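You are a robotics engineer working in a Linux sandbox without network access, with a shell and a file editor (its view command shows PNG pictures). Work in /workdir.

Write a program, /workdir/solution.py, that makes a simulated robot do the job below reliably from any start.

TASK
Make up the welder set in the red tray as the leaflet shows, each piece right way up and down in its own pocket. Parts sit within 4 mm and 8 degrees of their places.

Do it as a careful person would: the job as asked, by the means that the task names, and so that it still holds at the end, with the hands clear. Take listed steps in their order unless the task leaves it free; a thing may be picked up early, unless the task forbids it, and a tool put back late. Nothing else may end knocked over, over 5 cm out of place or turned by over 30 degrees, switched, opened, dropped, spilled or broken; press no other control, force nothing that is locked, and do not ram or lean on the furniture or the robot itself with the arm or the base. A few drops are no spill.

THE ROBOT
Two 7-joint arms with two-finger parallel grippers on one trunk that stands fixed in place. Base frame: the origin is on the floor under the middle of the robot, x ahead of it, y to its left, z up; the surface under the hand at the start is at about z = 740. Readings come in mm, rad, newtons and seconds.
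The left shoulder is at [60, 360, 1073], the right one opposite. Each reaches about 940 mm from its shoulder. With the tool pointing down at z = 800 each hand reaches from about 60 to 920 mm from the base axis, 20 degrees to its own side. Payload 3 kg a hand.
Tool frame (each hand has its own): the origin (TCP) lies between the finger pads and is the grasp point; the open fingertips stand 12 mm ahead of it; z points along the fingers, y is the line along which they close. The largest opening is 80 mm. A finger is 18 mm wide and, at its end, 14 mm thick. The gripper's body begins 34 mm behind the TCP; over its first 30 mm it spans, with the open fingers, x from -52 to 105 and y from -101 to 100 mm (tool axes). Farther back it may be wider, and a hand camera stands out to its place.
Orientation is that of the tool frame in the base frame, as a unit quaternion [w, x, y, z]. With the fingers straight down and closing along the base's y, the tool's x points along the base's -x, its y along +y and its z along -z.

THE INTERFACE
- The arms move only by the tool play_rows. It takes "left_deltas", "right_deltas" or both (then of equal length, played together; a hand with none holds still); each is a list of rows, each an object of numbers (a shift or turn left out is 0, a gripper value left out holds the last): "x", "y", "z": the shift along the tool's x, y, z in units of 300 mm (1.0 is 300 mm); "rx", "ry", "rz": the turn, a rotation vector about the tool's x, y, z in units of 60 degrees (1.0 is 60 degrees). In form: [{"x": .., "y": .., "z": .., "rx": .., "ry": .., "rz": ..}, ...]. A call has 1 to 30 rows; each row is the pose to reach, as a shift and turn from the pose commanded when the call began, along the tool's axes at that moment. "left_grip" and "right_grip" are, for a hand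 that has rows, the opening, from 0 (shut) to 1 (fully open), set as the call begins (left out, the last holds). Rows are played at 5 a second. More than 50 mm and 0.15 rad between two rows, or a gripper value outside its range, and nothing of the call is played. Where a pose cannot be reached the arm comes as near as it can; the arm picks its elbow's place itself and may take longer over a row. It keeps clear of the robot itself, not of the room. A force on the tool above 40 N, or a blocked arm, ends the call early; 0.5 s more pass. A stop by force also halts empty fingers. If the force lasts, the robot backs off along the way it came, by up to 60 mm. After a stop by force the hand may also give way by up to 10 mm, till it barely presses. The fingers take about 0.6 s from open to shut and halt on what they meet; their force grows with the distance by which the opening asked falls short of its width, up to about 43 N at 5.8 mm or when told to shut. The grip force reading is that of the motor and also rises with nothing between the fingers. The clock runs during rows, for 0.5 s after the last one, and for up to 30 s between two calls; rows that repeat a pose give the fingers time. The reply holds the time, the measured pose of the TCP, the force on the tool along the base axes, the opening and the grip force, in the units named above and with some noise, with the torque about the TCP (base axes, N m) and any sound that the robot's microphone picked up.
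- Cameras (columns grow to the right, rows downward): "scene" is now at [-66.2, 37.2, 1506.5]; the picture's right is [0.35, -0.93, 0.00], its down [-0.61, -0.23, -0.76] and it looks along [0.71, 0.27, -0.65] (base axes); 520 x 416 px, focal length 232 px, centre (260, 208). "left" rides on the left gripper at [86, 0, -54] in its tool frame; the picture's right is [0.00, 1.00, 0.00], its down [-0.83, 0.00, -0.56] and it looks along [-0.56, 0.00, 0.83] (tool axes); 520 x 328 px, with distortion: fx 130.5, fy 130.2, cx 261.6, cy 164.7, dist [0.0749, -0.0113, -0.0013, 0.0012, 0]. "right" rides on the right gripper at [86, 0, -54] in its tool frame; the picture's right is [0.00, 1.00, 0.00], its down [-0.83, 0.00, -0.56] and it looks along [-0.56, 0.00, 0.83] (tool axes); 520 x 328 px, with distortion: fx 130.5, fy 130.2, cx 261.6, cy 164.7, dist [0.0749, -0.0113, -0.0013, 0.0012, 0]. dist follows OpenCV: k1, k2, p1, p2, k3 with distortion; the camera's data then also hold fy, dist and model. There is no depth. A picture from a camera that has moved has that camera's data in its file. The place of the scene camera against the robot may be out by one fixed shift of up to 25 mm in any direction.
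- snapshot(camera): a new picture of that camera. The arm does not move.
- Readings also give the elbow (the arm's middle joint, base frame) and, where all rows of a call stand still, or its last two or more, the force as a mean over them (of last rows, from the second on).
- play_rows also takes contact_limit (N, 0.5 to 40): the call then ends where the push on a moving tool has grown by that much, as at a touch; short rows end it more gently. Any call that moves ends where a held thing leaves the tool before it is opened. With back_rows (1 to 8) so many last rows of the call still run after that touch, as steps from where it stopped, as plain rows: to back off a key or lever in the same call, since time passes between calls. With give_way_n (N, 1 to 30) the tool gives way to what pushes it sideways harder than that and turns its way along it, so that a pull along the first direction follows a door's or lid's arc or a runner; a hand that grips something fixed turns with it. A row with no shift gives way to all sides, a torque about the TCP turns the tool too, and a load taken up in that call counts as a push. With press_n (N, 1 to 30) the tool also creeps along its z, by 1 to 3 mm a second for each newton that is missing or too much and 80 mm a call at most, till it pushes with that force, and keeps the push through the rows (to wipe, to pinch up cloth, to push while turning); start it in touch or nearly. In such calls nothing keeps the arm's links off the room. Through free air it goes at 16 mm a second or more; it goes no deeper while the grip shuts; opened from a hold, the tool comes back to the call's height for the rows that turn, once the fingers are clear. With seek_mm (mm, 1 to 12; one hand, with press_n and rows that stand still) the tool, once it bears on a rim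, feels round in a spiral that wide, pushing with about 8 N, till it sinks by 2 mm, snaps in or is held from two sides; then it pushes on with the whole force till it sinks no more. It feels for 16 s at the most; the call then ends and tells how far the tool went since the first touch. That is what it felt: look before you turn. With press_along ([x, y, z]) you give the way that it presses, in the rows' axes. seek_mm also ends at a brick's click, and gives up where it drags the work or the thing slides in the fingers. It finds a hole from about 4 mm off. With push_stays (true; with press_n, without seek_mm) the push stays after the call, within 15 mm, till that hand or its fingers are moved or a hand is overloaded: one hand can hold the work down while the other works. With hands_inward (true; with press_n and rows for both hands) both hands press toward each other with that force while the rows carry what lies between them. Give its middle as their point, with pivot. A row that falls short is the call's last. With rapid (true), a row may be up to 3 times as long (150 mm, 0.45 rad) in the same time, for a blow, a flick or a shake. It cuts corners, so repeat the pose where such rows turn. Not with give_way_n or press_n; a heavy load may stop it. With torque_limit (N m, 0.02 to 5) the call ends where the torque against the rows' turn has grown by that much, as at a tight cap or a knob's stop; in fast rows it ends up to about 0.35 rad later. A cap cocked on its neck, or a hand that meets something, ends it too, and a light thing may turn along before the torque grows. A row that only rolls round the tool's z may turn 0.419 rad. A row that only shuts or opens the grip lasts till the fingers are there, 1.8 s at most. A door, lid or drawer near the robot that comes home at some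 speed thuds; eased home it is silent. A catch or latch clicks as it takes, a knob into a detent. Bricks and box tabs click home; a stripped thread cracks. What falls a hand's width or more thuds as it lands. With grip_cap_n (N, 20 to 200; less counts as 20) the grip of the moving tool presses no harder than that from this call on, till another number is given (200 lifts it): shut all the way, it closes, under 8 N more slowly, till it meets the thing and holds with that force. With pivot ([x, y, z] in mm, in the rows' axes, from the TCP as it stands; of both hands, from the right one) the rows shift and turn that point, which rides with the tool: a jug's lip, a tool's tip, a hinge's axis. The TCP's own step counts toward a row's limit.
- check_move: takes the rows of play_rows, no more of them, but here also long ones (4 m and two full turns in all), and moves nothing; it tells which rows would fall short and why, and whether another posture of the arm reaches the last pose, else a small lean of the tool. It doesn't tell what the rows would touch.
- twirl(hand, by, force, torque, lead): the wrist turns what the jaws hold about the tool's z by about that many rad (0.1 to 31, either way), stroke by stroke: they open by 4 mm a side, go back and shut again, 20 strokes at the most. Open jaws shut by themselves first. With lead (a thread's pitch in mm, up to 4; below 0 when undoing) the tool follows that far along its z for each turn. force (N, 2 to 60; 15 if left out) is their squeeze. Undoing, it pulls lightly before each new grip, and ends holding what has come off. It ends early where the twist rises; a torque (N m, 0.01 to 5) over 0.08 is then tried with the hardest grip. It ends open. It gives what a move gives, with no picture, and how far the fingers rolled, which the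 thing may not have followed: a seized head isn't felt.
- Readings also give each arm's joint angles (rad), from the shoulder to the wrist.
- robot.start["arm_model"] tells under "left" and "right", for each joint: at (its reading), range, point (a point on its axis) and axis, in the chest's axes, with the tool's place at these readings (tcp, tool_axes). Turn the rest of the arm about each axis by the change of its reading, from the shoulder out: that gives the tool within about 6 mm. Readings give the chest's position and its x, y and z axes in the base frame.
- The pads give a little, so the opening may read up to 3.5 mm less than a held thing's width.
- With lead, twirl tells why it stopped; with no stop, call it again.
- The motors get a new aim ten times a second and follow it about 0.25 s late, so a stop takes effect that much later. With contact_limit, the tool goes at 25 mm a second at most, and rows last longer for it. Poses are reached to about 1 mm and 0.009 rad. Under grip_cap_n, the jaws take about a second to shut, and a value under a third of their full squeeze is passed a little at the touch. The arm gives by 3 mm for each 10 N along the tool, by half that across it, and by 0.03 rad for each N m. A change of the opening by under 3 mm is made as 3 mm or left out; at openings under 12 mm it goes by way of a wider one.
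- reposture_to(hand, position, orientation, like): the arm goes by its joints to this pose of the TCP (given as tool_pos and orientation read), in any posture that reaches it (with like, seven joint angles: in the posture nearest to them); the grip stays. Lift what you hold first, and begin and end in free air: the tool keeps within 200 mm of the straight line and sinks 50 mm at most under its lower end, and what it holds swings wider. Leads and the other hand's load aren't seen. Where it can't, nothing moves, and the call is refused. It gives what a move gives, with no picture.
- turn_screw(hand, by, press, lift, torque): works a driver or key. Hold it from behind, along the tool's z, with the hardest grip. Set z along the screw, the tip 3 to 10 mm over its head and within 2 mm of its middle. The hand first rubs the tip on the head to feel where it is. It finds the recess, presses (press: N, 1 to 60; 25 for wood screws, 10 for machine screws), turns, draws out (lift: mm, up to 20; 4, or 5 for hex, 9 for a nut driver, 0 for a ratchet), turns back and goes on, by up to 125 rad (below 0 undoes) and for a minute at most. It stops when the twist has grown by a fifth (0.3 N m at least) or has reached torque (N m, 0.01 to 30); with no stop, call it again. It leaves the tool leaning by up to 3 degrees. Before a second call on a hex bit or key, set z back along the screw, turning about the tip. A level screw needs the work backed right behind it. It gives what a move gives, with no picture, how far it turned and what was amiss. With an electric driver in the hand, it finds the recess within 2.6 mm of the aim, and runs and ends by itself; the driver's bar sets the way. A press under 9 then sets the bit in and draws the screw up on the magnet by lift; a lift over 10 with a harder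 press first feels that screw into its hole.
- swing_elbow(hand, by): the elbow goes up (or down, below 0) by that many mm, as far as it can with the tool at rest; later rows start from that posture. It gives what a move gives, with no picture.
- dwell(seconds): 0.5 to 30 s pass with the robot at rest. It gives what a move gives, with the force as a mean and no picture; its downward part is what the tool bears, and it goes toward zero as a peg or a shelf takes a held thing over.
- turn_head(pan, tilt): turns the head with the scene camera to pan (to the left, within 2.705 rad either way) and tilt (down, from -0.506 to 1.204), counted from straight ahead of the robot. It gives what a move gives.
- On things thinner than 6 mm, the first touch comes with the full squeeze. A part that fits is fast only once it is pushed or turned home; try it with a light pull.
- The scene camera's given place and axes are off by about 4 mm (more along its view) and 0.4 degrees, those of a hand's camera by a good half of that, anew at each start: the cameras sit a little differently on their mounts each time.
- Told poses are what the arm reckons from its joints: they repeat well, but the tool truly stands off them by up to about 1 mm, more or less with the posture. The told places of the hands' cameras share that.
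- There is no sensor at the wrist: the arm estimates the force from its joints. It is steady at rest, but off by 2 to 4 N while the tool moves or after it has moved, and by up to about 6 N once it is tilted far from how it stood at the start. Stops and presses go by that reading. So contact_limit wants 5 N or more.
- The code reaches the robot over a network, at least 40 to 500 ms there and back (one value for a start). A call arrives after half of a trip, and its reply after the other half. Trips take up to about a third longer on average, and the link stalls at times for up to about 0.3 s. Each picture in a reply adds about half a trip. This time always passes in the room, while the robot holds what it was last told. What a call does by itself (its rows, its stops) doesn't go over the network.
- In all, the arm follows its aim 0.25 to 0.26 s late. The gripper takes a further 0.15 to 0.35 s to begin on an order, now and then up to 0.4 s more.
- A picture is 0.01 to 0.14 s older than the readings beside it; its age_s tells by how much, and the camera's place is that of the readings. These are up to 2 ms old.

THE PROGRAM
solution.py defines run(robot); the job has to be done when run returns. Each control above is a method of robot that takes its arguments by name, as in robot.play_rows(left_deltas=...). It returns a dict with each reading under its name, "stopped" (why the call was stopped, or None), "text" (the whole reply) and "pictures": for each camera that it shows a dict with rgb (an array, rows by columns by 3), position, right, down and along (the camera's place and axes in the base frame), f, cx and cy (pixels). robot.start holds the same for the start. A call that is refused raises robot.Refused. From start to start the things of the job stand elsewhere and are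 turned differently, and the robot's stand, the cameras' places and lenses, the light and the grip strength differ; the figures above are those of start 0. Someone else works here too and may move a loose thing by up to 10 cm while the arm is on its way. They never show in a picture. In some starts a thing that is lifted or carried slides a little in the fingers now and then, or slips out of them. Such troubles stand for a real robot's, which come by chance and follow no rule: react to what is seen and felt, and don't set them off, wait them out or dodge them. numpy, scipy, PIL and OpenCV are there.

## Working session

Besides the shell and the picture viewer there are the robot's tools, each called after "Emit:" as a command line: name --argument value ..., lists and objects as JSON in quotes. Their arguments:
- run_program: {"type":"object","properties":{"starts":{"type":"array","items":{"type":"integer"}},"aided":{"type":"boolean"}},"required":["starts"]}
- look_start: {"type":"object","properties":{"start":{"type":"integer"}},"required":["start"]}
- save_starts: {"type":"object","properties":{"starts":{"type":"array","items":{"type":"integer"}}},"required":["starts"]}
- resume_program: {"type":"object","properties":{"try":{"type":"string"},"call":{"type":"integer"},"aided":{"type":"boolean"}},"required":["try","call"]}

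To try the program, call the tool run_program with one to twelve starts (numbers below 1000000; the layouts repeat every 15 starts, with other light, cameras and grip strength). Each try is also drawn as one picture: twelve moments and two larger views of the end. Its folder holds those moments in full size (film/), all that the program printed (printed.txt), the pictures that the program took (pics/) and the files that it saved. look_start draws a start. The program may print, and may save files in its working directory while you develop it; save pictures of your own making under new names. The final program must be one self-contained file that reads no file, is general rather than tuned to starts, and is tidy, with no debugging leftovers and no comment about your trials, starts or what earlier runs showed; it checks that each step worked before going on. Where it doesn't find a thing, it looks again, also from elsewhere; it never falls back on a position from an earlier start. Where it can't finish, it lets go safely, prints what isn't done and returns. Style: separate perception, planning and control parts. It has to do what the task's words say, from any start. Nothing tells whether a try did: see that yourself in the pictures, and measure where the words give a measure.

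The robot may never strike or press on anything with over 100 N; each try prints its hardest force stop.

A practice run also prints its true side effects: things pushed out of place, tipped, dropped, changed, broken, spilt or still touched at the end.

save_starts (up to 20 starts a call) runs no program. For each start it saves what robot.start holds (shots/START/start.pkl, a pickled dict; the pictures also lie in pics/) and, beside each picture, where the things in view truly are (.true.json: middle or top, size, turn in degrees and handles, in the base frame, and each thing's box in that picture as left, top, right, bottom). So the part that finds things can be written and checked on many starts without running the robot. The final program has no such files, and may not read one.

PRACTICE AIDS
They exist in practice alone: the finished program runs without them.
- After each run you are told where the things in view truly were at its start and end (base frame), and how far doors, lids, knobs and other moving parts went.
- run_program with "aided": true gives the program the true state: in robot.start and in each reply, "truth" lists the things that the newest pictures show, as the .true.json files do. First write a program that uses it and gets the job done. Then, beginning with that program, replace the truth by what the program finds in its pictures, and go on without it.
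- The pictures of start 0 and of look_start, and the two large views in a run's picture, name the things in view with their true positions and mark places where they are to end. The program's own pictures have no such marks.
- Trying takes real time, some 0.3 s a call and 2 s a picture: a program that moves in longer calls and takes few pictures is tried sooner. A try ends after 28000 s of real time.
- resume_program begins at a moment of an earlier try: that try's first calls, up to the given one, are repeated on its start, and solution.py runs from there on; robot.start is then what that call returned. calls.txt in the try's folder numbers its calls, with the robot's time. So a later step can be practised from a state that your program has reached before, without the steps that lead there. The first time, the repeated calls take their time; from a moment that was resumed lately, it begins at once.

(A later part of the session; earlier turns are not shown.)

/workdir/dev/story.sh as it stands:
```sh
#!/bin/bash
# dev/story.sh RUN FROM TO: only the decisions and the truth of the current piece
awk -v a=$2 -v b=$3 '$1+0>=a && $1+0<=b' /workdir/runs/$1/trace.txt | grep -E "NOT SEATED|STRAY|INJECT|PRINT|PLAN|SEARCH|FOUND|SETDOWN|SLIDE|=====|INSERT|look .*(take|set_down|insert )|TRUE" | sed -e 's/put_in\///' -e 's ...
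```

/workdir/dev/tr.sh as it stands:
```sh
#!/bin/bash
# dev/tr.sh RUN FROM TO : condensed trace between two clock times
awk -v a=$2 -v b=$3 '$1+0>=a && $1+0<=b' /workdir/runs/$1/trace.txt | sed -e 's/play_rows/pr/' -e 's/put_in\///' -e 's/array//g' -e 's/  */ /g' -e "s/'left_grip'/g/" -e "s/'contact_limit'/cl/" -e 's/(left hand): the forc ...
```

Emit:
run_program --starts '[75,76,77,78,79,80,81,82,83,84,85,86]' --aided true

```text
start 75: the program ran to its end; ended at 665 s after 288 calls; force stops 0; side effects: none; picture: runs/030_start75/film.png
truly, at the start (base frame, mm): moulded set tray middle [610.0, 371.0, 752.0], turned -89.0 degrees; twenty millimetre socket die middle [726.0, -5.0, 754.0], turned 95.0 degrees; twenty millimetre spigot die middle [435.0, 377.0, 755.0], turned -40.0 degrees; twenty-five millimetre socket die middle [528.0, 54.0, 755.0], turned -78.0 degrees; twenty-five millimetre spigot die middle [817.0, 91.0, 756.0], turned 130.0 degrees; thirty-two millimetre socket die middle [666.0, 155.0, 756.0], turned -28.0 degrees; thirty-two millimetre spigot die middle [433.0, 227.0, 757.0], turned -45.0 degrees; forty millimetre socket die middle [447.0, 108.0, 758.0], turned -118.0 degrees; forty millimetre spigot die middle [499.0, -17.0, 759.0], turned 162.0 degrees; tested pipe welder middle [743.0, 669.0, 768.0], turned -1.0 degrees; welder stand middle [456.0, 745.0, 759.0], turned -58.0 degrees; wax marker middle [785.0, 796.0, 748.0], turned -86.0 degrees; round tape measure middle [350.0, 475.0, 751.0], turned -47.0 degrees; ceramic spacer middle [500.0, -95.0, 752.0], turned -90.0 degrees; ceramic spacer middle [552.0, -95.0, 752.0], turned -90.0 degrees; short spacer middle [605.0, -80.0, 747.0], turned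 -90.0 degrees
truly, at the end (base frame, mm): moulded set tray middle [610.0, 371.0, 752.0], turned -89.0 degrees; twenty millimetre socket die middle [580.0, 504.0, 766.0], turned 89.0 degrees; twenty millimetre spigot die middle [520.0, 503.0, 769.0], turned -42.0 degrees; twenty-five millimetre socket die middle [581.0, 450.0, 767.0], turned -76.0 degrees; twenty-five millimetre spigot die middle [520.0, 449.0, 770.0], turned 145.0 degrees; thirty-two millimetre socket die middle [581.0, 388.0, 768.0], turned -28.0 degrees; thirty-two millimetre spigot die middle [521.0, 387.0, 771.0], turned -50.0 degrees; forty millimetre socket die middle [583.0, 318.0, 770.0], turned -120.0 degrees; forty millimetre spigot die middle [523.0, 317.0, 773.0], turned 156.0 degrees; tested pipe welder middle [670.0, 371.0, 776.0], turned -89.0 degrees; welder stand middle [551.0, 258.0, 769.0], turned -89.0 degrees; wax marker middle [551.0, 220.0, 765.0], turned -89.0 degrees; round tape measure middle [636.0, 479.0, 765.0], turned -52.0 degrees; leaflet middle [859.0, 373.0, 873.0], turned -88.0 degrees; mounting flange middle [515.0, -655.0, 747.0], turned -90.0 degrees; heat shield middle [510.0, -225.0, 747.0], turned -90.0 degrees
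400 tape measure: the fingers met something on the way down.
486 wax marker: it has slid in the fingers.
665 The welder set is made up.

start 76: the program ran to its end; ended at 511 s after 282 calls; force stops 0; side effects: none; picture: runs/030_start76/film.png
truly, at the start (base frame, mm): moulded set tray middle [627.0, 384.0, 752.0], turned -88.0 degrees; twenty millimetre socket die middle [385.0, 115.0, 754.0], turned -64.0 degrees; twenty millimetre spigot die middle [682.0, 157.0, 755.0], turned 177.0 degrees; twenty-five millimetre socket die middle [414.0, 505.0, 755.0], turned -95.0 degrees; twenty-five millimetre spigot die middle [753.0, 109.0, 756.0], turned -71.0 degrees; thirty-two millimetre socket die middle [425.0, 326.0, 756.0], turned -114.0 degrees; thirty-two millimetre spigot die middle [594.0, 94.0, 757.0], turned 169.0 degrees; forty millimetre socket die middle [380.0, 241.0, 758.0], turned -68.0 degrees; forty millimetre spigot die middle [879.0, 110.0, 759.0], turned -114.0 degrees; tested pipe welder middle [615.0, 663.0, 768.0], turned 1.0 degrees; welder stand middle [627.0, 820.0, 759.0], turned -165.0 degrees; wax marker middle [454.0, 884.0, 748.0], turned 71.0 degrees; round tape measure middle [315.0, 543.0, 751.0], turned -56.0 degrees; ceramic spacer middle [500.0, -45.0, 752.0], turned -90.0 degrees; ceramic spacer middle [552.0, -45.0, 752.0], turned -90.0 degrees; short spacer middle [605.0, -30.0, 747.0], turned -90.0 degrees
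truly, at the end (base frame, mm): moulded set tray middle [628.0, 385.0, 752.0], turned -88.0 degrees; twenty millimetre socket die middle [596.0, 517.0, 766.0], turned -69.0 degrees; twenty millimetre spigot die middle [535.0, 516.0, 769.0], turned 178.0 degrees; twenty-five millimetre socket die middle [597.0, 463.0, 767.0], turned -94.0 degrees; twenty-five millimetre spigot die middle [538.0, 462.0, 770.0], turned -72.0 degrees; thirty-two millimetre socket die middle [600.0, 401.0, 768.0], turned -117.0 degrees; thirty-two millimetre spigot die middle [541.0, 399.0, 771.0], turned 163.0 degrees; forty millimetre socket die middle [602.0, 331.0, 770.0], turned -62.0 degrees; forty millimetre spigot die middle [542.0, 329.0, 773.0], turned -107.0 degrees; tested pipe welder middle [686.0, 387.0, 776.0], turned -88.0 degrees; welder stand middle [570.0, 270.0, 769.0], turned -88.0 degrees; wax marker middle [572.0, 234.0, 765.0], turned 92.0 degrees; round tape measure middle [652.0, 494.0, 765.0], turned -65.0 degrees; leaflet middle [878.0, 426.0, 873.0], turned -89.0 degrees; mounting flange middle [515.0, -605.0, 747.0], turned -90.0 degrees
297 tape measure: something has been moved.
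510 The welder set is made up.

start 77: the program ran to its end; ended at 684 s after 312 calls; force stops 0; side effects: none; picture: runs/030_start77/film.png
truly, at the start (base frame, mm): moulded set tray middle [485.0, 498.0, 752.0], turned -167.0 degrees; twenty millimetre socket die middle [471.0, 162.0, 754.0], turned 108.0 degrees; twenty millimetre spigot die middle [520.0, 276.0, 755.0], turned -7.0 degrees; twenty-five millimetre socket die middle [377.0, 85.0, 755.0], turned 15.0 degrees; twenty-five millimetre spigot die middle [672.0, 106.0, 756.0], turned 18.0 degrees; thirty-two millimetre socket die middle [369.0, 177.0, 756.0], turned -74.0 degrees; thirty-two millimetre spigot die middle [596.0, 255.0, 757.0], turned -119.0 degrees; forty millimetre socket die middle [692.0, 188.0, 758.0], turned -30.0 degrees; forty millimetre spigot die middle [562.0, 120.0, 759.0], turned -86.0 degrees; tested pipe welder middle [565.0, 778.0, 768.0], turned -11.0 degrees; welder stand middle [551.0, 963.0, 759.0], turned -42.0 degrees; wax marker middle [675.0, 928.0, 748.0], turned -3.0 degrees; round tape measure middle [303.0, 781.0, 751.0], turned 58.0 degrees; cartridge heater middle [675.0, -44.0, 776.0], turned -90.0 degrees; ceramic spacer middle [552.0, 5.0, 752.0], turned -90.0 degrees; cartridge heater middle [675.0, -92.0, 776.0], turned -90.0 degrees
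truly, at the end (base frame, mm): moulded set tray middle [484.0, 498.0, 752.0], turned -167.0 degrees; twenty millimetre socket die middle [609.0, 554.0, 766.0], turned 105.0 degrees; twenty millimetre spigot die middle [596.0, 612.0, 769.0], turned -6.0 degrees; twenty-five millimetre socket die middle [557.0, 542.0, 767.0], turned 20.0 degrees; twenty-five millimetre spigot die middle [543.0, 600.0, 770.0], turned 21.0 degrees; thirty-two millimetre socket die middle [495.0, 528.0, 768.0], turned -75.0 degrees; thirty-two millimetre spigot die middle [482.0, 587.0, 771.0], turned -118.0 degrees; forty millimetre socket die middle [428.0, 512.0, 770.0], turned -33.0 degrees; forty millimetre spigot die middle [414.0, 571.0, 773.0], turned -82.0 degrees; tested pipe welder middle [498.0, 441.0, 776.0], turned -167.0 degrees; welder stand middle [362.0, 533.0, 769.0], turned -167.0 degrees; wax marker middle [324.0, 526.0, 765.0], turned 13.0 degrees; round tape measure middle [596.0, 494.0, 765.0], turned 54.0 degrees; leaflet middle [834.0, 503.0, 873.0], turned -90.0 degrees; mounting flange middle [515.0, -555.0, 747.0], turned -90.0 degrees
684 The welder set is made up.

start 78: the program ran to its end; ended at 542 s after 282 calls; force stops 0; side effects: none; picture: runs/030_start78/film.png
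truly, at the start (base frame, mm): moulded set tray middle [616.0, 384.0, 752.0], turned -84.0 degrees; twenty millimetre socket die middle [624.0, 127.0, 754.0], turned 46.0 degrees; twenty millimetre spigot die middle [770.0, 7.0, 755.0], turned 81.0 degrees; twenty-five millimetre socket die middle [435.0, 144.0, 755.0], turned 53.0 degrees; twenty-five millimetre spigot die middle [687.0, 117.0, 756.0], turned -83.0 degrees; thirty-two millimetre socket die middle [679.0, 41.0, 756.0], turned -166.0 degrees; thirty-two millimetre spigot die middle [347.0, 116.0, 757.0], turned 76.0 degrees; forty millimetre socket die middle [517.0, 94.0, 758.0], turned -157.0 degrees; forty millimetre spigot die middle [541.0, -17.0, 759.0], turned 48.0 degrees; tested pipe welder middle [620.0, 630.0, 768.0], turned 0.0 degrees; welder stand middle [570.0, 756.0, 759.0], turned -18.0 degrees; wax marker middle [657.0, 858.0, 748.0], turned -76.0 degrees; round tape measure middle [403.0, 485.0, 751.0], turned 62.0 degrees; short spacer middle [657.0, -80.0, 747.0], turned -90.0 degrees; cartridge heater middle [675.0, -144.0, 776.0], turned -90.0 degrees; short spacer middle [605.0, -80.0, 747.0], turned -90.0 degrees
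truly, at the end (base frame, mm): moulded set tray middle [615.0, 384.0, 752.0], turned -84.0 degrees; twenty millimetre socket die middle [573.0, 515.0, 766.0], turned 44.0 degrees; twenty millimetre spigot die middle [514.0, 509.0, 769.0], turned 121.0 degrees; twenty-five millimetre socket die middle [579.0, 461.0, 767.0], turned 66.0 degrees; twenty-five millimetre spigot die middle [520.0, 455.0, 770.0], turned -88.0 degrees; thirty-two millimetre socket die middle [586.0, 400.0, 768.0], turned -173.0 degrees; thirty-two millimetre spigot die middle [526.0, 394.0, 771.0], turned 72.0 degrees; forty millimetre socket die middle [594.0, 330.0, 770.0], turned -160.0 degrees; forty millimetre spigot die middle [534.0, 324.0, 773.0], turned 47.0 degrees; tested pipe welder middle [674.0, 390.0, 776.0], turned -84.0 degrees; welder stand middle [566.0, 266.0, 769.0], turned -84.0 degrees; wax marker middle [570.0, 230.0, 765.0], turned -84.0 degrees; round tape measure middle [631.0, 494.0, 765.0], turned 57.0 degrees; leaflet middle [877.0, 377.0, 873.0], turned -91.0 degrees; mounting flange middle [515.0, -655.0, 747.0], turned -90.0 degrees; heat shield middle [510.0, -225.0, 747.0], turned -90.0 degrees
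542 The welder set is made up.

start 79: the program ran to its end; ended at 529 s after 276 calls; force stops 0; side effects: none; picture: runs/030_start79/film.png
truly, at the start (base frame, mm): moulded set tray middle [604.0, 358.0, 752.0], turned -100.0 degrees; twenty millimetre socket die middle [806.0, 93.0, 754.0], turned 45.0 degrees; twenty millimetre spigot die middle [402.0, 217.0, 755.0], turned 157.0 degrees; twenty-five millimetre socket die middle [402.0, 61.0, 755.0], turned -16.0 degrees; twenty-five millimetre spigot die middle [744.0, 56.0, 756.0], turned 166.0 degrees; thirty-two millimetre socket die middle [590.0, 92.0, 756.0], turned 147.0 degrees; thirty-two millimetre spigot die middle [585.0, -3.0, 757.0], turned -139.0 degrees; forty millimetre socket die middle [305.0, 344.0, 758.0], turned 45.0 degrees; forty millimetre spigot die middle [496.0, 52.0, 759.0], turned -121.0 degrees; tested pipe welder middle [543.0, 628.0, 768.0], turned 2.0 degrees; welder stand middle [645.0, 780.0, 759.0], turned -69.0 degrees; wax marker middle [680.0, 856.0, 748.0], turned 96.0 degrees; round tape measure middle [488.0, 841.0, 751.0], turned 87.0 degrees; ceramic spacer middle [500.0, -95.0, 752.0], turned -90.0 degrees; ceramic spacer middle [552.0, -95.0, 752.0], turned -90.0 degrees; short spacer middle [605.0, -80.0, 747.0], turned -90.0 degrees
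truly, at the end (base frame, mm): moulded set tray middle [604.0, 359.0, 752.0], turned -100.0 degrees; twenty millimetre socket die middle [600.0, 496.0, 766.0], turned 78.0 degrees; twenty millimetre spigot die middle [541.0, 506.0, 769.0], turned 155.0 degrees; twenty-five millimetre socket die middle [590.0, 443.0, 767.0], turned -11.0 degrees; twenty-five millimetre spigot die middle [532.0, 452.0, 770.0], turned 168.0 degrees; thirty-two millimetre socket die middle [580.0, 382.0, 768.0], turned 148.0 degrees; thirty-two millimetre spigot die middle [521.0, 392.0, 771.0], turned -146.0 degrees; forty millimetre socket die middle [568.0, 312.0, 770.0], turned 78.0 degrees; forty millimetre spigot die middle [509.0, 322.0, 773.0], turned -122.0 degrees; tested pipe welder middle [662.0, 349.0, 776.0], turned -100.0 degrees; welder stand middle [524.0, 258.0, 769.0], turned -100.0 degrees; wax marker middle [518.0, 222.0, 765.0], turned 80.0 degrees; round tape measure middle [650.0, 460.0, 765.0], turned 90.0 degrees; leaflet middle [870.0, 385.0, 873.0], turned -90.0 degrees; mounting flange middle [515.0, -655.0, 747.0], turned -90.0 degrees; heat shield middle [510.0, -225.0, 747.0], turned -90.0 degrees
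529 The welder set is made up.

start 80: the program ran to its end; ended at 528 s after 285 calls; force stops 0; side effects: none; picture: runs/030_start80/film.png
truly, at the start (base frame, mm): moulded set tray middle [619.0, 361.0, 752.0], turned -84.0 degrees; twenty millimetre socket die middle [584.0, 94.0, 754.0], turned 68.0 degrees; twenty millimetre spigot die middle [415.0, 227.0, 755.0], turned 131.0 degrees; twenty-five millimetre socket die middle [355.0, 313.0, 755.0], turned 121.0 degrees; twenty-five millimetre spigot die middle [833.0, 76.0, 756.0], turned 101.0 degrees; thirty-two millimetre socket die middle [600.0, 27.0, 756.0], turned 105.0 degrees; thirty-two millimetre spigot die middle [452.0, 71.0, 757.0], turned 113.0 degrees; forty millimetre socket die middle [694.0, 140.0, 758.0], turned 0.0 degrees; forty millimetre spigot die middle [710.0, 66.0, 759.0], turned -20.0 degrees; tested pipe welder middle [609.0, 630.0, 768.0], turned 7.0 degrees; welder stand middle [576.0, 778.0, 759.0], turned -28.0 degrees; wax marker middle [712.0, 787.0, 748.0], turned 151.0 degrees; round tape measure middle [382.0, 577.0, 751.0], turned 118.0 degrees; ceramic spacer middle [552.0, -95.0, 752.0], turned -90.0 degrees; ceramic spacer middle [500.0, -95.0, 752.0], turned -90.0 degrees; short spacer middle [605.0, -80.0, 747.0], turned -90.0 degrees
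truly, at the end (base frame, mm): moulded set tray middle [619.0, 361.0, 752.0], turned -84.0 degrees; twenty millimetre socket die middle [577.0, 490.0, 766.0], turned 71.0 degrees; twenty millimetre spigot die middle [517.0, 484.0, 769.0], turned 136.0 degrees; twenty-five millimetre socket die middle [583.0, 437.0, 767.0], turned 111.0 degrees; twenty-five millimetre spigot die middle [524.0, 431.0, 770.0], turned 101.0 degrees; thirty-two millimetre socket die middle [589.0, 375.0, 768.0], turned 103.0 degrees; thirty-two millimetre spigot die middle [531.0, 368.0, 771.0], turned 118.0 degrees; forty millimetre socket die middle [598.0, 306.0, 770.0], turned 6.0 degrees; forty millimetre spigot die middle [537.0, 299.0, 773.0], turned -14.0 degrees; tested pipe welder middle [679.0, 366.0, 776.0], turned -83.0 degrees; welder stand middle [571.0, 242.0, 769.0], turned -84.0 degrees; wax marker middle [575.0, 206.0, 765.0], turned 97.0 degrees; round tape measure middle [635.0, 471.0, 765.0], turned 126.0 degrees; leaflet middle [874.0, 369.0, 873.0], turned -90.0 degrees; mounting flange middle [515.0, -655.0, 747.0], turned -90.0 degrees; heat shield middle [510.0, -225.0, 747.0], turned -90.0 degrees
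227 25 mm spigot die: the fingers did not shut on it.
528 The welder set is made up.

start 81: the program ran to its end; ended at 693 s after 392 calls; force stops 0; side effects: none; picture: runs/030_start81/film.png
truly, at the start (base frame, mm): moulded set tray middle [485.0, 375.0, 752.0], turned 161.0 degrees; twenty millimetre socket die middle [401.0, 129.0, 754.0], turned 33.0 degrees; twenty millimetre spigot die middle [659.0, -18.0, 755.0], turned 123.0 degrees; twenty-five millimetre socket die middle [369.0, 45.0, 755.0], turned 45.0 degrees; twenty-five millimetre spigot die middle [769.0, 96.0, 756.0], turned 147.0 degrees; thirty-two millimetre socket die middle [756.0, -35.0, 756.0], turned -26.0 degrees; thirty-two millimetre spigot die middle [515.0, 146.0, 757.0], turned -49.0 degrees; forty millimetre socket die middle [531.0, 69.0, 758.0], turned -151.0 degrees; forty millimetre spigot die middle [701.0, 97.0, 759.0], turned -171.0 degrees; tested pipe welder middle [548.0, 665.0, 768.0], turned 1.0 degrees; welder stand middle [811.0, 759.0, 759.0], turned -152.0 degrees; wax marker middle [696.0, 791.0, 748.0], turned 0.0 degrees; round tape measure middle [566.0, 796.0, 751.0], turned 96.0 degrees; ceramic spacer middle [500.0, -95.0, 752.0], turned -90.0 degrees; ceramic spacer middle [552.0, -95.0, 752.0], turned -90.0 degrees; short spacer middle [605.0, -80.0, 747.0], turned -90.0 degrees
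truly, at the end (base frame, mm): moulded set tray middle [484.0, 374.0, 752.0], turned 161.0 degrees; twenty millimetre socket die middle [619.0, 357.0, 766.0], turned 28.0 degrees; twenty millimetre spigot die middle [638.0, 414.0, 769.0], turned 121.0 degrees; twenty-five millimetre socket die middle [568.0, 373.0, 767.0], turned 49.0 degrees; twenty-five millimetre spigot die middle [587.0, 430.0, 770.0], turned 152.0 degrees; thirty-two millimetre socket die middle [509.0, 394.0, 768.0], turned -3.0 degrees; thirty-two millimetre spigot die middle [528.0, 450.0, 771.0], turned -49.0 degrees; forty millimetre socket die middle [443.0, 415.0, 770.0], turned -151.0 degrees; forty millimetre spigot die middle [462.0, 472.0, 773.0], turned -170.0 degrees; tested pipe welder middle [465.0, 319.0, 776.0], turned 161.0 degrees; welder stand middle [397.0, 468.0, 769.0], turned 162.0 degrees; wax marker middle [362.0, 481.0, 765.0], turned -18.0 degrees; round tape measure middle [578.0, 313.0, 765.0], turned 96.0 degrees; leaflet middle [844.0, 360.0, 873.0], turned -90.0 degrees; mounting flange middle [515.0, -655.0, 747.0], turned -90.0 degrees; heat shield middle [510.0, -225.0, 747.0], turned -90.0 degrees
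276 32 mm spigot die: it slipped out of the fingers.
398 tape measure: it has slid in the fingers.
515 welder stand: it slipped out of the fingers.
658 pipe welder: it has slid in the fingers.
693 The welder set is made up.

start 82: the program ran to its end; ended at 583 s after 310 calls; force stops 0; side effects: none; picture: runs/030_start82/film.png
truly, at the start (base frame, mm): moulded set tray middle [540.0, 411.0, 752.0], turned -170.0 degrees; twenty millimetre socket die middle [555.0, 134.0, 754.0], turned 141.0 degrees; twenty millimetre spigot die middle [613.0, 36.0, 755.0], turned -142.0 degrees; twenty-five millimetre socket die middle [625.0, 151.0, 755.0], turned -14.0 degrees; twenty-five millimetre spigot die middle [347.0, 152.0, 756.0], turned -111.0 degrees; thirty-two millimetre socket die middle [715.0, -11.0, 756.0], turned 125.0 degrees; thirty-two millimetre spigot die middle [519.0, -46.0, 757.0], turned 21.0 degrees; forty millimetre socket die middle [865.0, 62.0, 758.0], turned 4.0 degrees; forty millimetre spigot die middle [552.0, 215.0, 759.0], turned -165.0 degrees; tested pipe welder middle [711.0, 773.0, 768.0], turned -101.0 degrees; welder stand middle [293.0, 671.0, 759.0], turned -21.0 degrees; wax marker middle [425.0, 738.0, 748.0], turned -120.0 degrees; round tape measure middle [291.0, 510.0, 751.0], turned -165.0 degrees; short spacer middle [605.0, -80.0, 747.0], turned -90.0 degrees; cartridge heater middle [675.0, -144.0, 776.0], turned -90.0 degrees; short spacer middle [657.0, -80.0, 747.0], turned -90.0 degrees
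truly, at the end (base frame, mm): moulded set tray middle [540.0, 410.0, 752.0], turned -170.0 degrees; twenty millimetre socket die middle [667.0, 461.0, 766.0], turned 142.0 degrees; twenty millimetre spigot die middle [656.0, 520.0, 769.0], turned -147.0 degrees; twenty-five millimetre socket die middle [614.0, 451.0, 767.0], turned -6.0 degrees; twenty-five millimetre spigot die middle [603.0, 510.0, 770.0], turned -110.0 degrees; thirty-two millimetre socket die middle [553.0, 440.0, 768.0], turned 130.0 degrees; thirty-two millimetre spigot die middle [542.0, 499.0, 771.0], turned 23.0 degrees; forty millimetre socket die middle [484.0, 427.0, 770.0], turned 34.0 degrees; forty millimetre spigot die middle [473.0, 486.0, 773.0], turned -170.0 degrees; tested pipe welder middle [551.0, 352.0, 776.0], turned -169.0 degrees; welder stand middle [419.0, 451.0, 769.0], turned 10.0 degrees; wax marker middle [382.0, 444.0, 765.0], turned -169.0 degrees; round tape measure middle [651.0, 402.0, 765.0], turned 108.0 degrees; leaflet middle [861.0, 350.0, 873.0], turned -92.0 degrees; mounting flange middle [515.0, -655.0, 747.0], turned -90.0 degrees; heat shield middle [510.0, -225.0, 747.0], turned -90.0 degrees
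218 40 mm socket die: it has slid in the fingers.
495 pipe welder: something has been moved.
583 The welder set is made up.

start 83: the program ran to its end; ended at 617 s after 309 calls; force stops 0; side effects: none; picture: runs/030_start83/film.png
truly, at the start (base frame, mm): moulded set tray middle [654.0, 424.0, 752.0], turned -87.0 degrees; twenty millimetre socket die middle [719.0, 112.0, 754.0], turned -171.0 degrees; twenty millimetre spigot die middle [705.0, 15.0, 755.0], turned 116.0 degrees; twenty-five millimetre socket die middle [574.0, 88.0, 755.0], turned 118.0 degrees; twenty-five millimetre spigot die middle [853.0, 113.0, 756.0], turned 129.0 degrees; thirty-two millimetre socket die middle [565.0, 177.0, 756.0], turned -101.0 degrees; thirty-two millimetre spigot die middle [646.0, 148.0, 757.0], turned -20.0 degrees; forty millimetre socket die middle [372.0, 294.0, 758.0], turned 110.0 degrees; forty millimetre spigot die middle [784.0, 158.0, 759.0], turned 27.0 degrees; tested pipe welder middle [647.0, 668.0, 768.0], turned 2.0 degrees; welder stand middle [629.0, 867.0, 759.0], turned 91.0 degrees; wax marker middle [866.0, 724.0, 748.0], turned -87.0 degrees; round tape measure middle [348.0, 603.0, 751.0], turned 48.0 degrees; ceramic spacer middle [602.0, -45.0, 752.0], turned -90.0 degrees; short spacer middle [655.0, -30.0, 747.0], turned -90.0 degrees; cartridge heater middle [725.0, -94.0, 776.0], turned -90.0 degrees
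truly, at the end (base frame, mm): moulded set tray middle [654.0, 424.0, 752.0], turned -86.0 degrees; twenty millimetre socket die middle [619.0, 556.0, 766.0], turned -171.0 degrees; twenty millimetre spigot die middle [559.0, 553.0, 769.0], turned 118.0 degrees; twenty-five millimetre socket die middle [622.0, 503.0, 767.0], turned 114.0 degrees; twenty-five millimetre spigot die middle [562.0, 498.0, 770.0], turned -173.0 degrees; thirty-two millimetre socket die middle [625.0, 440.0, 768.0], turned -107.0 degrees; thirty-two millimetre spigot die middle [566.0, 437.0, 771.0], turned -24.0 degrees; forty millimetre socket die middle [630.0, 370.0, 770.0], turned 116.0 degrees; forty millimetre spigot die middle [570.0, 367.0, 773.0], turned 25.0 degrees; tested pipe welder middle [712.0, 427.0, 776.0], turned -87.0 degrees; welder stand middle [599.0, 308.0, 769.0], turned 93.0 degrees; wax marker middle [602.0, 272.0, 765.0], turned -87.0 degrees; round tape measure middle [675.0, 534.0, 765.0], turned 46.0 degrees; leaflet middle [924.0, 420.0, 873.0], turned -90.0 degrees; mounting flange middle [565.0, -605.0, 747.0], turned -90.0 degrees
254 25 mm spigot die: it slipped out of the fingers.
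617 The welder set is made up.

start 84: the program ran to its end; ended at 600 s after 293 calls; force stops 0; side effects: none; picture: runs/030_start84/film.png
truly, at the start (base frame, mm): moulded set tray middle [600.0, 412.0, 752.0], turned -92.0 degrees; twenty millimetre socket die middle [706.0, 199.0, 754.0], turned 171.0 degrees; twenty millimetre spigot die middle [809.0, 73.0, 755.0], turned -139.0 degrees; twenty-five millimetre socket die middle [677.0, 135.0, 755.0], turned -69.0 degrees; twenty-five millimetre spigot die middle [518.0, 107.0, 756.0], turned 131.0 degrees; thirty-two millimetre socket die middle [323.0, 52.0, 756.0], turned 125.0 degrees; thirty-two millimetre spigot die middle [427.0, 62.0, 757.0], turned -122.0 degrees; forty millimetre socket die middle [404.0, 261.0, 758.0], turned -176.0 degrees; forty millimetre spigot die middle [573.0, 198.0, 759.0], turned -94.0 degrees; tested pipe welder middle [606.0, 655.0, 768.0], turned -3.0 degrees; welder stand middle [573.0, 846.0, 759.0], turned 14.0 degrees; wax marker middle [762.0, 827.0, 748.0], turned -51.0 degrees; round tape measure middle [309.0, 489.0, 751.0], turned -94.0 degrees; ceramic spacer middle [500.0, -45.0, 752.0], turned -90.0 degrees; ceramic spacer middle [552.0, -45.0, 752.0], turned -90.0 degrees; short spacer middle [605.0, -30.0, 747.0], turned -90.0 degrees
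truly, at the end (base frame, mm): moulded set tray middle [600.0, 413.0, 752.0], turned -92.0 degrees; twenty millimetre socket die middle [576.0, 548.0, 766.0], turned 171.0 degrees; twenty millimetre spigot die middle [517.0, 549.0, 769.0], turned -91.0 degrees; twenty-five millimetre socket die middle [575.0, 493.0, 767.0], turned -66.0 degrees; twenty-five millimetre spigot die middle [515.0, 496.0, 770.0], turned 132.0 degrees; thirty-two millimetre socket die middle [573.0, 432.0, 768.0], turned 132.0 degrees; thirty-two millimetre spigot die middle [513.0, 433.0, 771.0], turned -126.0 degrees; forty millimetre socket die middle [571.0, 362.0, 770.0], turned -168.0 degrees; forty millimetre spigot die middle [511.0, 363.0, 773.0], turned -72.0 degrees; tested pipe welder middle [659.0, 411.0, 776.0], turned -91.0 degrees; welder stand middle [535.0, 303.0, 769.0], turned 89.0 degrees; wax marker middle [534.0, 266.0, 765.0], turned 88.0 degrees; round tape measure middle [631.0, 520.0, 765.0], turned -92.0 degrees; leaflet middle [868.0, 415.0, 873.0], turned -91.0 degrees; mounting flange middle [515.0, -605.0, 747.0], turned -90.0 degrees
600 The welder set is made up.

start 85: the program ran to its end; ended at 518 s after 289 calls; force stops 0; side effects: none; picture: runs/030_start85/film.png
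truly, at the start (base frame, mm): moulded set tray middle [627.0, 347.0, 752.0], turned -93.0 degrees; twenty millimetre socket die middle [294.0, 96.0, 754.0], turned -34.0 degrees; twenty millimetre spigot die middle [495.0, 17.0, 755.0], turned 73.0 degrees; twenty-five millimetre socket die middle [410.0, 102.0, 755.0], turned 172.0 degrees; twenty-five millimetre spigot die middle [424.0, 209.0, 756.0], turned 74.0 degrees; thirty-two millimetre socket die middle [681.0, 115.0, 756.0], turned 16.0 degrees; thirty-two millimetre spigot die middle [537.0, 76.0, 757.0], turned 10.0 degrees; forty millimetre socket die middle [853.0, 19.0, 758.0], turned -142.0 degrees; forty millimetre spigot die middle [622.0, 5.0, 759.0], turned 123.0 degrees; tested pipe welder middle [606.0, 601.0, 768.0], turned 1.0 degrees; welder stand middle [799.0, 706.0, 759.0], turned -77.0 degrees; wax marker middle [495.0, 733.0, 748.0], turned -28.0 degrees; round tape measure middle [400.0, 614.0, 751.0], turned -8.0 degrees; ceramic spacer middle [500.0, -95.0, 752.0], turned -90.0 degrees; ceramic spacer middle [552.0, -95.0, 752.0], turned -90.0 degrees; short spacer middle [605.0, -80.0, 747.0], turned -90.0 degrees
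truly, at the end (base frame, mm): moulded set tray middle [627.0, 347.0, 752.0], turned -93.0 degrees; twenty millimetre socket die middle [607.0, 483.0, 766.0], turned -38.0 degrees; twenty millimetre spigot die middle [547.0, 486.0, 769.0], turned 77.0 degrees; twenty-five millimetre socket die middle [604.0, 429.0, 767.0], turned 179.0 degrees; twenty-five millimetre spigot die middle [544.0, 433.0, 770.0], turned 73.0 degrees; thirty-two millimetre socket die middle [600.0, 367.0, 768.0], turned 13.0 degrees; thirty-two millimetre spigot die middle [541.0, 370.0, 771.0], turned 13.0 degrees; forty millimetre socket die middle [596.0, 297.0, 770.0], turned -75.0 degrees; forty millimetre spigot die middle [536.0, 300.0, 773.0], turned 130.0 degrees; tested pipe welder middle [686.0, 344.0, 776.0], turned -93.0 degrees; welder stand middle [559.0, 240.0, 769.0], turned -93.0 degrees; wax marker middle [557.0, 202.0, 765.0], turned -93.0 degrees; round tape measure middle [662.0, 454.0, 765.0], turned -8.0 degrees; leaflet middle [875.0, 398.0, 873.0], turned -91.0 degrees; mounting flange middle [515.0, -655.0, 747.0], turned -90.0 degrees; heat shield middle [510.0, -225.0, 747.0], turned -90.0 degrees
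518 The welder set is made up.

start 86: the program ran to its end; ended at 523 s after 299 calls; force stops 0; side effects: none; picture: runs/030_start86/film.png
truly, at the start (base frame, mm): moulded set tray middle [627.0, 346.0, 752.0], turned -93.0 degrees; twenty millimetre socket die middle [664.0, 116.0, 754.0], turned 104.0 degrees; twenty millimetre spigot die middle [351.0, 151.0, 755.0], turned -34.0 degrees; twenty-five millimetre socket die middle [520.0, 39.0, 755.0], turned 33.0 degrees; twenty-five millimetre spigot die middle [775.0, 108.0, 756.0], turned 153.0 degrees; thirty-two millimetre socket die middle [780.0, -11.0, 756.0], turned 134.0 degrees; thirty-two millimetre spigot die middle [448.0, 194.0, 757.0], turned -28.0 degrees; forty millimetre socket die middle [533.0, -43.0, 758.0], turned 5.0 degrees; forty millimetre spigot die middle [411.0, 105.0, 759.0], turned -95.0 degrees; tested pipe welder middle [598.0, 619.0, 768.0], turned -179.0 degrees; welder stand middle [520.0, 829.0, 759.0], turned 17.0 degrees; wax marker middle [781.0, 809.0, 748.0], turned 4.0 degrees; round tape measure middle [398.0, 445.0, 751.0], turned -149.0 degrees; short spacer middle [605.0, -80.0, 747.0], turned -90.0 degrees; ceramic spacer middle [552.0, -95.0, 752.0], turned -90.0 degrees; ceramic spacer middle [500.0, -95.0, 752.0], turned -90.0 degrees
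truly, at the end (base frame, mm): moulded set tray middle [627.0, 346.0, 752.0], turned -93.0 degrees; twenty millimetre socket die middle [608.0, 481.0, 766.0], turned 97.0 degrees; twenty millimetre spigot die middle [547.0, 485.0, 769.0], turned -29.0 degrees; twenty-five millimetre socket die middle [605.0, 426.0, 767.0], turned 38.0 degrees; twenty-five millimetre spigot die middle [545.0, 431.0, 770.0], turned 147.0 degrees; thirty-two millimetre socket die middle [600.0, 365.0, 768.0], turned 176.0 degrees; thirty-two millimetre spigot die middle [542.0, 368.0, 771.0], turned -30.0 degrees; forty millimetre socket die middle [598.0, 295.0, 770.0], turned 12.0 degrees; forty millimetre spigot die middle [537.0, 299.0, 773.0], turned -99.0 degrees; tested pipe welder middle [686.0, 341.0, 776.0], turned -93.0 degrees; welder stand middle [559.0, 238.0, 769.0], turned 87.0 degrees; wax marker middle [556.0, 201.0, 765.0], turned 86.0 degrees; round tape measure middle [662.0, 452.0, 765.0], turned -164.0 degrees; leaflet middle [879.0, 359.0, 873.0], turned -90.0 degrees; mounting flange middle [515.0, -655.0, 747.0], turned -90.0 degrees; heat shield middle [510.0, -225.0, 747.0], turned -90.0 degrees
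523 The welder set is made up.
```

```bash
cd /workdir; ls runs/030_start75 runs/030_start75/film | head -40; cp -r src dev/src_v4; dev/tr.sh 030_start75 380 440 200 | head -50
```

```text
runs/030_start75:
calls.txt
film
film.png
log.pkl
pics
printed.txt
solution.py
trace.txt

runs/030_start75/film:
00_0s.png
01_25s.png
02_55s.png
03_103s.png
04_135s.png
05_171s.png
06_226s.png
07_286s.png
08_355s.png
09_444s.png
10_555s.png
11_665s.png
 381.4 look 49 insert/release ([522.0, 317.0, 773.0], 156.0, 0, 'in tool', ([ 0.9, -0.5, 51.8]))
 381.4 fit follow_tray [] 0.88 355 [0.2 0.2 0. ] [-0. -0. -0.]
 381.4 fit is_seated ['40 mm spigot die'] 0.80 57 [-0.2 0.2 -0.1] [-0.1 -0.2 0. ]
 381.4 fit is_seated ['40 mm spigot die'] 0.23 74 [-0.3 0.1 0.1] [-0. -0.2 -0. ]
 381.4 fit is_seated ['40 mm spigot die'] 0.13 65 [ 0.2 0.2 -0.2] [ 0.1 0.1 -0. ]
 381.4 fit is_seated ['40 mm spigot die'] 0.12 64 [-0.1 -0. 0.1] [-0. -0. -0.]
 381.4 fit is_seated ['40 mm spigot die'] 0.15 63 [ 0.2 -0.6 -0. ] [0.2 0.1 0. ]
 381.4 fit is_seated ['40 mm spigot die'] 0.19 65 [ 0.1 0.3 -0.1] [ 0. 0. -0.]
 381.4 SEATED 40 mm spigot die 1
 381.4 ===== tape measure
 381.4 PLAN tape measure 1.4 True [349.1 474.4 762.8 27. 0. 0. ] open 74
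 381.4 pr 2 {} [521.3 316.2 826.2] [-149.1 0.1 0.1] F [0.4, -1.2, -0.2] M [0.05, -0.09, -0.09] o 49.6 J [-0.6 0.3 0.6 2.5 -0.4 0.4 -2.2] 
 384.6 pr 19 {g: 0.925} [435.4 395.4 826.2] [-60.9 0.2 -0. ] F [0.5, -1.8, 0.9] M [0.15, -0.1, -0.13] o 74.5 J [-0.5 0.1 0.4 2.8 -0.1 0.3 -1.1] 
 389.4 pr 19 {g: 0.925} [348.8 474.6 826.2] [27.1 0.1 -0. ] F [0.6, 0.0, 0.4] M [0.07, 0.06, -0.04] o 74.5 J [-0.6 -0.1 0.2 3. 0.1 0.2 0.1] 
 394.2 pr 3 {g: 0.925} [349.7 474.2 794.6] [27. 0.1 -0. ] F [1.2, 0.1, 0.6] M [-0.19, 0.09, -0.05] o 74.5 J [-0.6 0.1 0.1 3. -0.2 0.1 0.2] 
 395.9 look 50 take/check_piece ([350.0, 475.0, 751.0], -47.0, 0, 'in tool', ([-0.6, 0.5, 43.6]))
 395.9 fit refit ['tape measure'] 0.76 111 [0.1 0.2 0. ] [-0. 0. 0.]
 395.9 pr 2 {} [349.3 474.2 794.1] [27. 0.1 -0. ] F [0.7, -0.3, 0.3] M [-0.18, 0.13, -0.02] o 74.5 J [-0.6 0.1 0.1 3. -0.2 0.1 0.2] 
 398.1 pr 7 {cl: 8} [350. 474.9 774.3] [27. 0. 0.] F [0.5, -0.4, 0.6] M [-0.18, 0.08, -0.03] o 74.5 J [-0.5 0.2 0. 2.9 -0.4 0. 0.4] stopped in row 6 TOUCH; the commanded pose now lies on the row's lin
 400.3 PRINT tape measure: the fingers met something on the way down.
 400.3 SEARCH tape measure [349.2 474.6 762.8]
 400.3 pr 3 {} [349.1 474.7 823. ] [27.1 0. 0. ] F [0.6, -0.2, -0.6] M [0.08, 0.14, -0.27] o 74.5 J [-0.7 -0. 0.4 3. 0.1 0.2 0. ] 
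 402.4 pr 12 {g: 1.0} [380.8 450.3 870.6] [80.7 0.2 0. ] F [-0.1, -0.2, 0.6] M [-0.03, -0.09, -0.09] o 79.9 J [-0.8 -0.2 0.6 2.9 0.3 0.4 0.9] 
 405.8 look 51 search/look_for_strays/look_around ([397.0, 443.0, 751.0], -47.0, 0, 'in tool', ([ 4.5, -17.5, 119.6]))
 405.8 pr 25 {g: 1.0} [380.7 450.2 870.1] [-34. -0. 0.1] F [-1.6, -1.0, 1.2] M [0.13, -0.07, 0.05] o 79.9 J [-0.4 -0.2 0.2 2.9 0.1 0.4 -0.9] 
 412.8 look 52 search/look_for_strays/look_around ([397.0, 443.0, 751.0], -47.0, 0, 'in tool', ([-17.8, 3.2, 119.1]))
 412.8 pr 25 {g: 1.0} [380.6 450.1 870.2] [-149.4 -0.1 0.1] F [1.8, -1.6, 1.0] M [0.2, 0.24, 0.18] o 79.9 J [-0.2 -0.2 -0.1 2.9 -0.1 0.4 -2.8] 
 420.4 look 53 search/look_for_strays/look_around ([397.0, 443.0, 751.0], -47.0, 0, 'in tool', ([ 10.2, 14.6, 119.2]))
 420.4 fit follow_tray [] 0.78 546 [0.5 0.1 0. ] [0. 0. 0.1]
 420.4 NOT SEATED tape measure 3
 420.4 STRAY tape measure 3 views 0.64/228 [396.6 443. 750.8] tilt 0 TRUE ([397.0, 443.0, 751.0], 0)
 420.4 PLAN tape measure 0.0 True [396.6 443. 762.8 -9. 0. 0. ] open 74
 420.4 pr 16 {g: 0.925} [388.1 446.4 846.8] [-79.3 -0.2 0. ] F [0.3, -0.5, -0.2] M [0.09, -0.05, 0.16] o 74.1 J [-0.3 -0.1 0. 2.9 0. 0.3 -1.6] 
 429.0 pr 16 {g: 0.925} [396.6 443.1 823.7] [-9.2 -0.3 0.3] F [0.9, -0.4, 0.7] M [0.03, 0.04, -0.01] o 74.1 J [-0.3 0. 0.1 2.9 -0. 0.2 -0.4] 
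 433.2 pr 3 {g: 0.925} [396.3 442.6 793.4] [-9.3 -0.3 0.3] F [0.9, 0.7, 0.9] M [-0.34, 0.3, 0.07] o 74.1 J [-0.4 0.2 0.1 2.9 -0.1 0.1 -0.3] 
 434.8 look 54 take/check_piece ([397.0, 443.0, 751.0], -47.0, 0, 'in tool', ([-0.9, 0.7, 42.4]))
 434.8 fit refit ['tape measure'] 0.71 111 [-0.1 -0.3 0. ] [-0. -0. -0.]
 434.8 pr 2 {} [396.3 442.7 793.6] [-8.9 0. -0.1] F [1.7, 0.0, -0.4] M [-0.15, 0.08, 0.03] o 74.1 J [-0.4 0.2 0.1 2.9 -0.1 0.1 -0.3] 
 436.9 pr 7 {cl: 8} [396.3 442.8 762.8] [-8.9 -0.1 -0. ] F [1.1, -1.5, 0.5] M [0.12, 0.05, 0.1] o 74.1 J [-0.3 0.3 0. 2.8 -0.2 0. -0.3] 
 439.4 pr 1 {g: 0.0} [396.2 442.8 762.8] [-8.9 0. -0.1] F [0.9, -1.3, 0.7] M [0.18, 0.02, 0.13] o 50.7 J [-0.3 0.3 0. 2.8 -0.2 0. -0.3] 
```

```bash
cd /workdir; dev/tr.sh 030_start80 205 262 200 | head -40; dev/story.sh 030_start77 380 700 160
```

```text
 205.3 look 34 insert/release ([517.0, 484.0, 769.0], 136.0, 0, 'in tool', ([-0. , 0.4, 46.8]))
 205.3 fit follow_tray [] 0.89 383 [-0. 0.2 -0. ] [0. 0. 0.1]
 205.3 fit is_seated ['20 mm spigot die'] 0.72 38 [-0.5 -0.2 -0.4] [ 0. -0. -0.]
 205.3 fit is_seated ['20 mm spigot die'] 0.19 41 [-0.1 0.1 -0.1] [0. 0. 0.]
 205.3 fit is_seated ['20 mm spigot die'] 0.18 42 [ 0.1 -0.3 0.1] [ 0. -0. 0.]
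 205.3 fit is_seated ['20 mm spigot die'] 0.15 42 [-0.3 0. -0.1] [ 0. -0.1 -0. ]
 205.3 fit is_seated ['20 mm spigot die'] 0.51 46 [ 0.6 -0.1 0.5] [-0. 0.2 0. ]
 205.3 fit is_seated ['20 mm spigot die'] 0.22 35 [ 0. -0.1 0.1] [-0. -0. 0.]
 205.3 SEATED 20 mm spigot die 1
 205.3 ===== 25 mm spigot die
 205.3 PLAN 25 mm spigot die 4.7 True [ 830.8 74.1 766.1 -154.4 0. 20. ] open 47
 205.3 pr 2 {} [516.9 484.1 826.6] [ 6.3 -0.2 0.2] F [2.2, -2.0, 0.5] M [0.31, 0.22, 0.15] o 28.8 J [-0.6 0.3 0.3 2.5 -0.2 0.4 -0. ] 
 207.6 pr 20 {g: 0.5875} [644.3 279.3 826.3] [-73.9 -0.2 10. ] F [1.5, 1.0, 0.1] M [0.06, 0.16, 0.18] o 46.7 J [-0.3 0.6 0.5 2. -0.6 0.8 -0.7] 
 212.2 pr 20 {g: 0.5875} [770.8 73.7 826.7] [-154.7 0.1 19.9] F [0.0, -1.6, -1.5] M [0.21, 0.07, 0.27] o 46.7 J [-0. 1. 0.6 1.4 -1. 0.9 -1.7] 
 217.1 pr 4 {g: 0.5875} [830.3 73.8 826.3] [-154.7 0.1 19.7] F [-1.1, -0.1, -2.0] M [-0.06, -0.12, 0.15] o 46.7 J [ 0.1 1.2 0.6 1. -1. 1. -1.9] 
 218.6 pr 2 {g: 0.5875} [830.4 73.8 804.4] [-154.7 0.1 19.8] F [0.7, -1.4, -2.3] M [0.15, 0.15, 0.25] o 46.7 J [ 0.1 1.2 0.6 0.9 -1. 0.9 -1.9] 
 219.6 look 35 take/check_piece ([833.0, 76.0, 756.0], 101.0, 0, 'in tool', ([-13.3, -0.9, 46.6]))
 219.6 fit refit ['25 mm spigot die'] 0.74 65 [0.6 1.2 0. ] [-0. 0. -0.]
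 219.6 fit refit ['32 mm spigot die'] 0.31 75 [ 0.6 -2.9 0. ] [-0. 0. 0.]
 219.6 fit refit ['40 mm spigot die'] 0.15 88 [-2.9 -0.4 0. ] [-0. 0. -0.]
 219.6 pr 2 {} [832.4 75.1 804.3] [-154.7 0.1 19.8] F [0.3, -1.6, -1.7] M [0.2, 0.13, 0.25] o 46.7 J [ 0.1 1.3 0.6 0.9 -1. 0.9 -1.9] 
 221.0 pr 8 {cl: 8} [831.8 75.3 766.8] [-154.7 0.1 19.8] F [1.1, -3.0, -1.0] M [0.46, 0.17, 0.3] o 46.7 J [ 0.1 1.3 0.5 0.9 -1. 0.9 -1.9] 
 223.3 pr 1 {g: 0.0} [831.7 75.4 766.5] [-154.3 0.1 20. ] F [1.6, -2.9, -2.1] M [0.44, 0.17, 0.13] o 0.0 J [ 0.1 1.3 0.5 0.9 -1. 0.9 -1.9] 
 225.3 pr 1 {g: 0.5875} [831.7 75.4 766.6] [-154.3 0.1 20. ] F [1.6, -2.9, -2.2] M [0.44, 0.16, 0.14] o 47.0 J [ 0.1 1.3 0.5 0.9 -1. 0.9 -1.9] 
 226.8 PRINT 25 mm spigot die: the fingers did not shut on it.
 226.8 SEARCH 25 mm spigot die [831.4 75.3 766.1]
 226.8 pr 4 {} [831.8 75.6 847.9] [-154.4 0.2 19.9] F [0.2, -1.5, -1.8] M [0.31, 0.02, 0.09] o 47.0 J [ 0.1 1.2 0.6 1. -1. 1. -1.9] 
 228.6 pr 11 {g: 1.0} [796. 104.6 869.5] [-184.2 -0. 0.2] F [0.6, 0.6, 1.1] M [0.07, 0.05, 0.11] o 80.0 J [-0.1 1.2 0.8 1. -0.8 1.2 -2.6] 
 231.5 look 36 search/look_for_strays/look_around ([783.0, 74.0, 756.0], 102.0, 0, 'in tool', ([-11.2, 31.5, 113.5]))
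 231.5 pr 2 {} [795.9 105.2 898.1] [-184.1 -0. 0.5] F [0.5, 0.1, 0.6] M [0.06, 0.01, 0.34] o 80.0 J [-0.1 1.1 0.8 1. -0.8 1.3 -2.6] 
 233.3 pr 4 {g: 1.0} [746.5 55.4 898.3] [-184.1 0.1 0. ] F [1.7, 0.0, -0.7] M [0.12, 0.16, 0.15] o 80.0 J [-0.1 1. 0.9 1.2 -0.8 1.2 -2.5] 
 234.8 pr 25 {g: 1.0} [761.8 135.1 920.5] [-67.8 -0.1 -0.1] F [0.5, -1.3, -0.9] M [0.27, 0.02, 0.3] o 80.0 J [-0.1 0.8 0.6 1.3 -0.5 1.1 -0.6] 
 240.4 look 37 search/look_for_strays/look_around ([783.0, 74.0, 756.0], 102.0, 0, 'in tool', ([-64.4, -3.2, 164.6]))
 240.4 pr 24 {g: 1.0} [797.1 105.4 906.4] [46.2 -0.2 0.2] F [-1.3, -0.6, -1.4] M [0.28, -0.1, 0.29] o 80.0 J [ 0.2 1. 0.2 1. -0.2 1.2 1.2] 
 246.6 pr 3 {g: 1.0} [796.9 105.4 869.9] [46. -0.1 0.2] F [0.2, -2.2, -0.5] M [0.16, -0.01, 0.22] o 80.0 J [ 0.2 1. 0.2 1. -0.2 1.1 1.2] 
 247.9 look 38 search/look_for_strays/look_around ([783.0, 74.0, 756.0], 102.0, 0, 'in tool', ([ 31.9, -11.7, 114. ]))
 247.9 fit follow_tray [] 0.87 644 [ 0.1 -0.1 0. ] [-0. -0. 0.]
 247.9 NOT SEATED 25 mm spigot die 3
 247.9 STRAY 25 mm spigot die 3 views 0.80/137 [781.9 74.2 756.1] tilt 0 TRUE ([783.0, 74.0, 756.0], 0)
 247.9 PLAN 25 mm spigot die 1.0 True [781.9 74.2 766.1 22.8 0. 0. ] open 47
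 386.6 look 48 take/check_piece ([562, 120, 759], -86, 0
 394 look 49 take ([561, 120, 759], -86, 0
 394 INSERT drop -1.5 cost 0
 413.5 ===== tape measure
 413.5 PLAN tape measure 0 True [302.7 780.8 762.3 -88.2 0. 0. ] open 74
 420.9 look 53 take/check_piece ([303, 781, 751], 58, 0
 427.6 look 54 take ([303, 781, 751], 58, 0
 427.6 INSERT drop 1.4 cost 0.4
 449.6 ===== wax marker
 449.6 PLAN wax marker 5.7 False [673.3 923.8 756.8 -93. -0. 27.5] open 38
 463.4 look 58 take/check_piece ([675, 928, 748], -3, 0
 469.5 look 59 take ([674, 928, 748], -3, 0
 469.5 SETDOWN [390. 960. 739.3] tilt 0 drop 0
 476.3 look 60 set_down/check_load ([391, 961, 802], 0, 0
 486.2 look 61 set_down ([391, 961, 748], 0, 0
 486.2 PLAN wax marker 1.5 True [390.1 944.8 757.8 -90.4 0. -0. ] open 38
 493 look 62 take/check_piece ([391, 961, 748], 0, 0
 498.9 look 63 take ([391, 961, 748], 0, 0
 498.9 INSERT drop 3 cost 4.6
 544.1 ===== welder stand
 544.1 PLAN welder stand 0.9 True [550.2 962.2 767.8 48.4 0. 0. ] open 62
 553.7 look 70 take/check_piece ([551, 963, 759], -42, 0
 560.8 look 71 take ([551, 962, 759], -42, 0
 560.8 INSERT drop 9.1 cost 5.5
 613.2 ===== pipe welder
 613.2 PLAN pipe welder 2 True [528.7 771.6 780.8 79. 0. 0. ] open 80
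 618.4 look 78 take/check_piece ([565, 778, 768], -11, 0
 625.8 look 79 take ([565, 778, 768], -11, 0
 625.8 INSERT drop 0.2 cost 1.1
 683.5 PRINT The welder set is made up.
```

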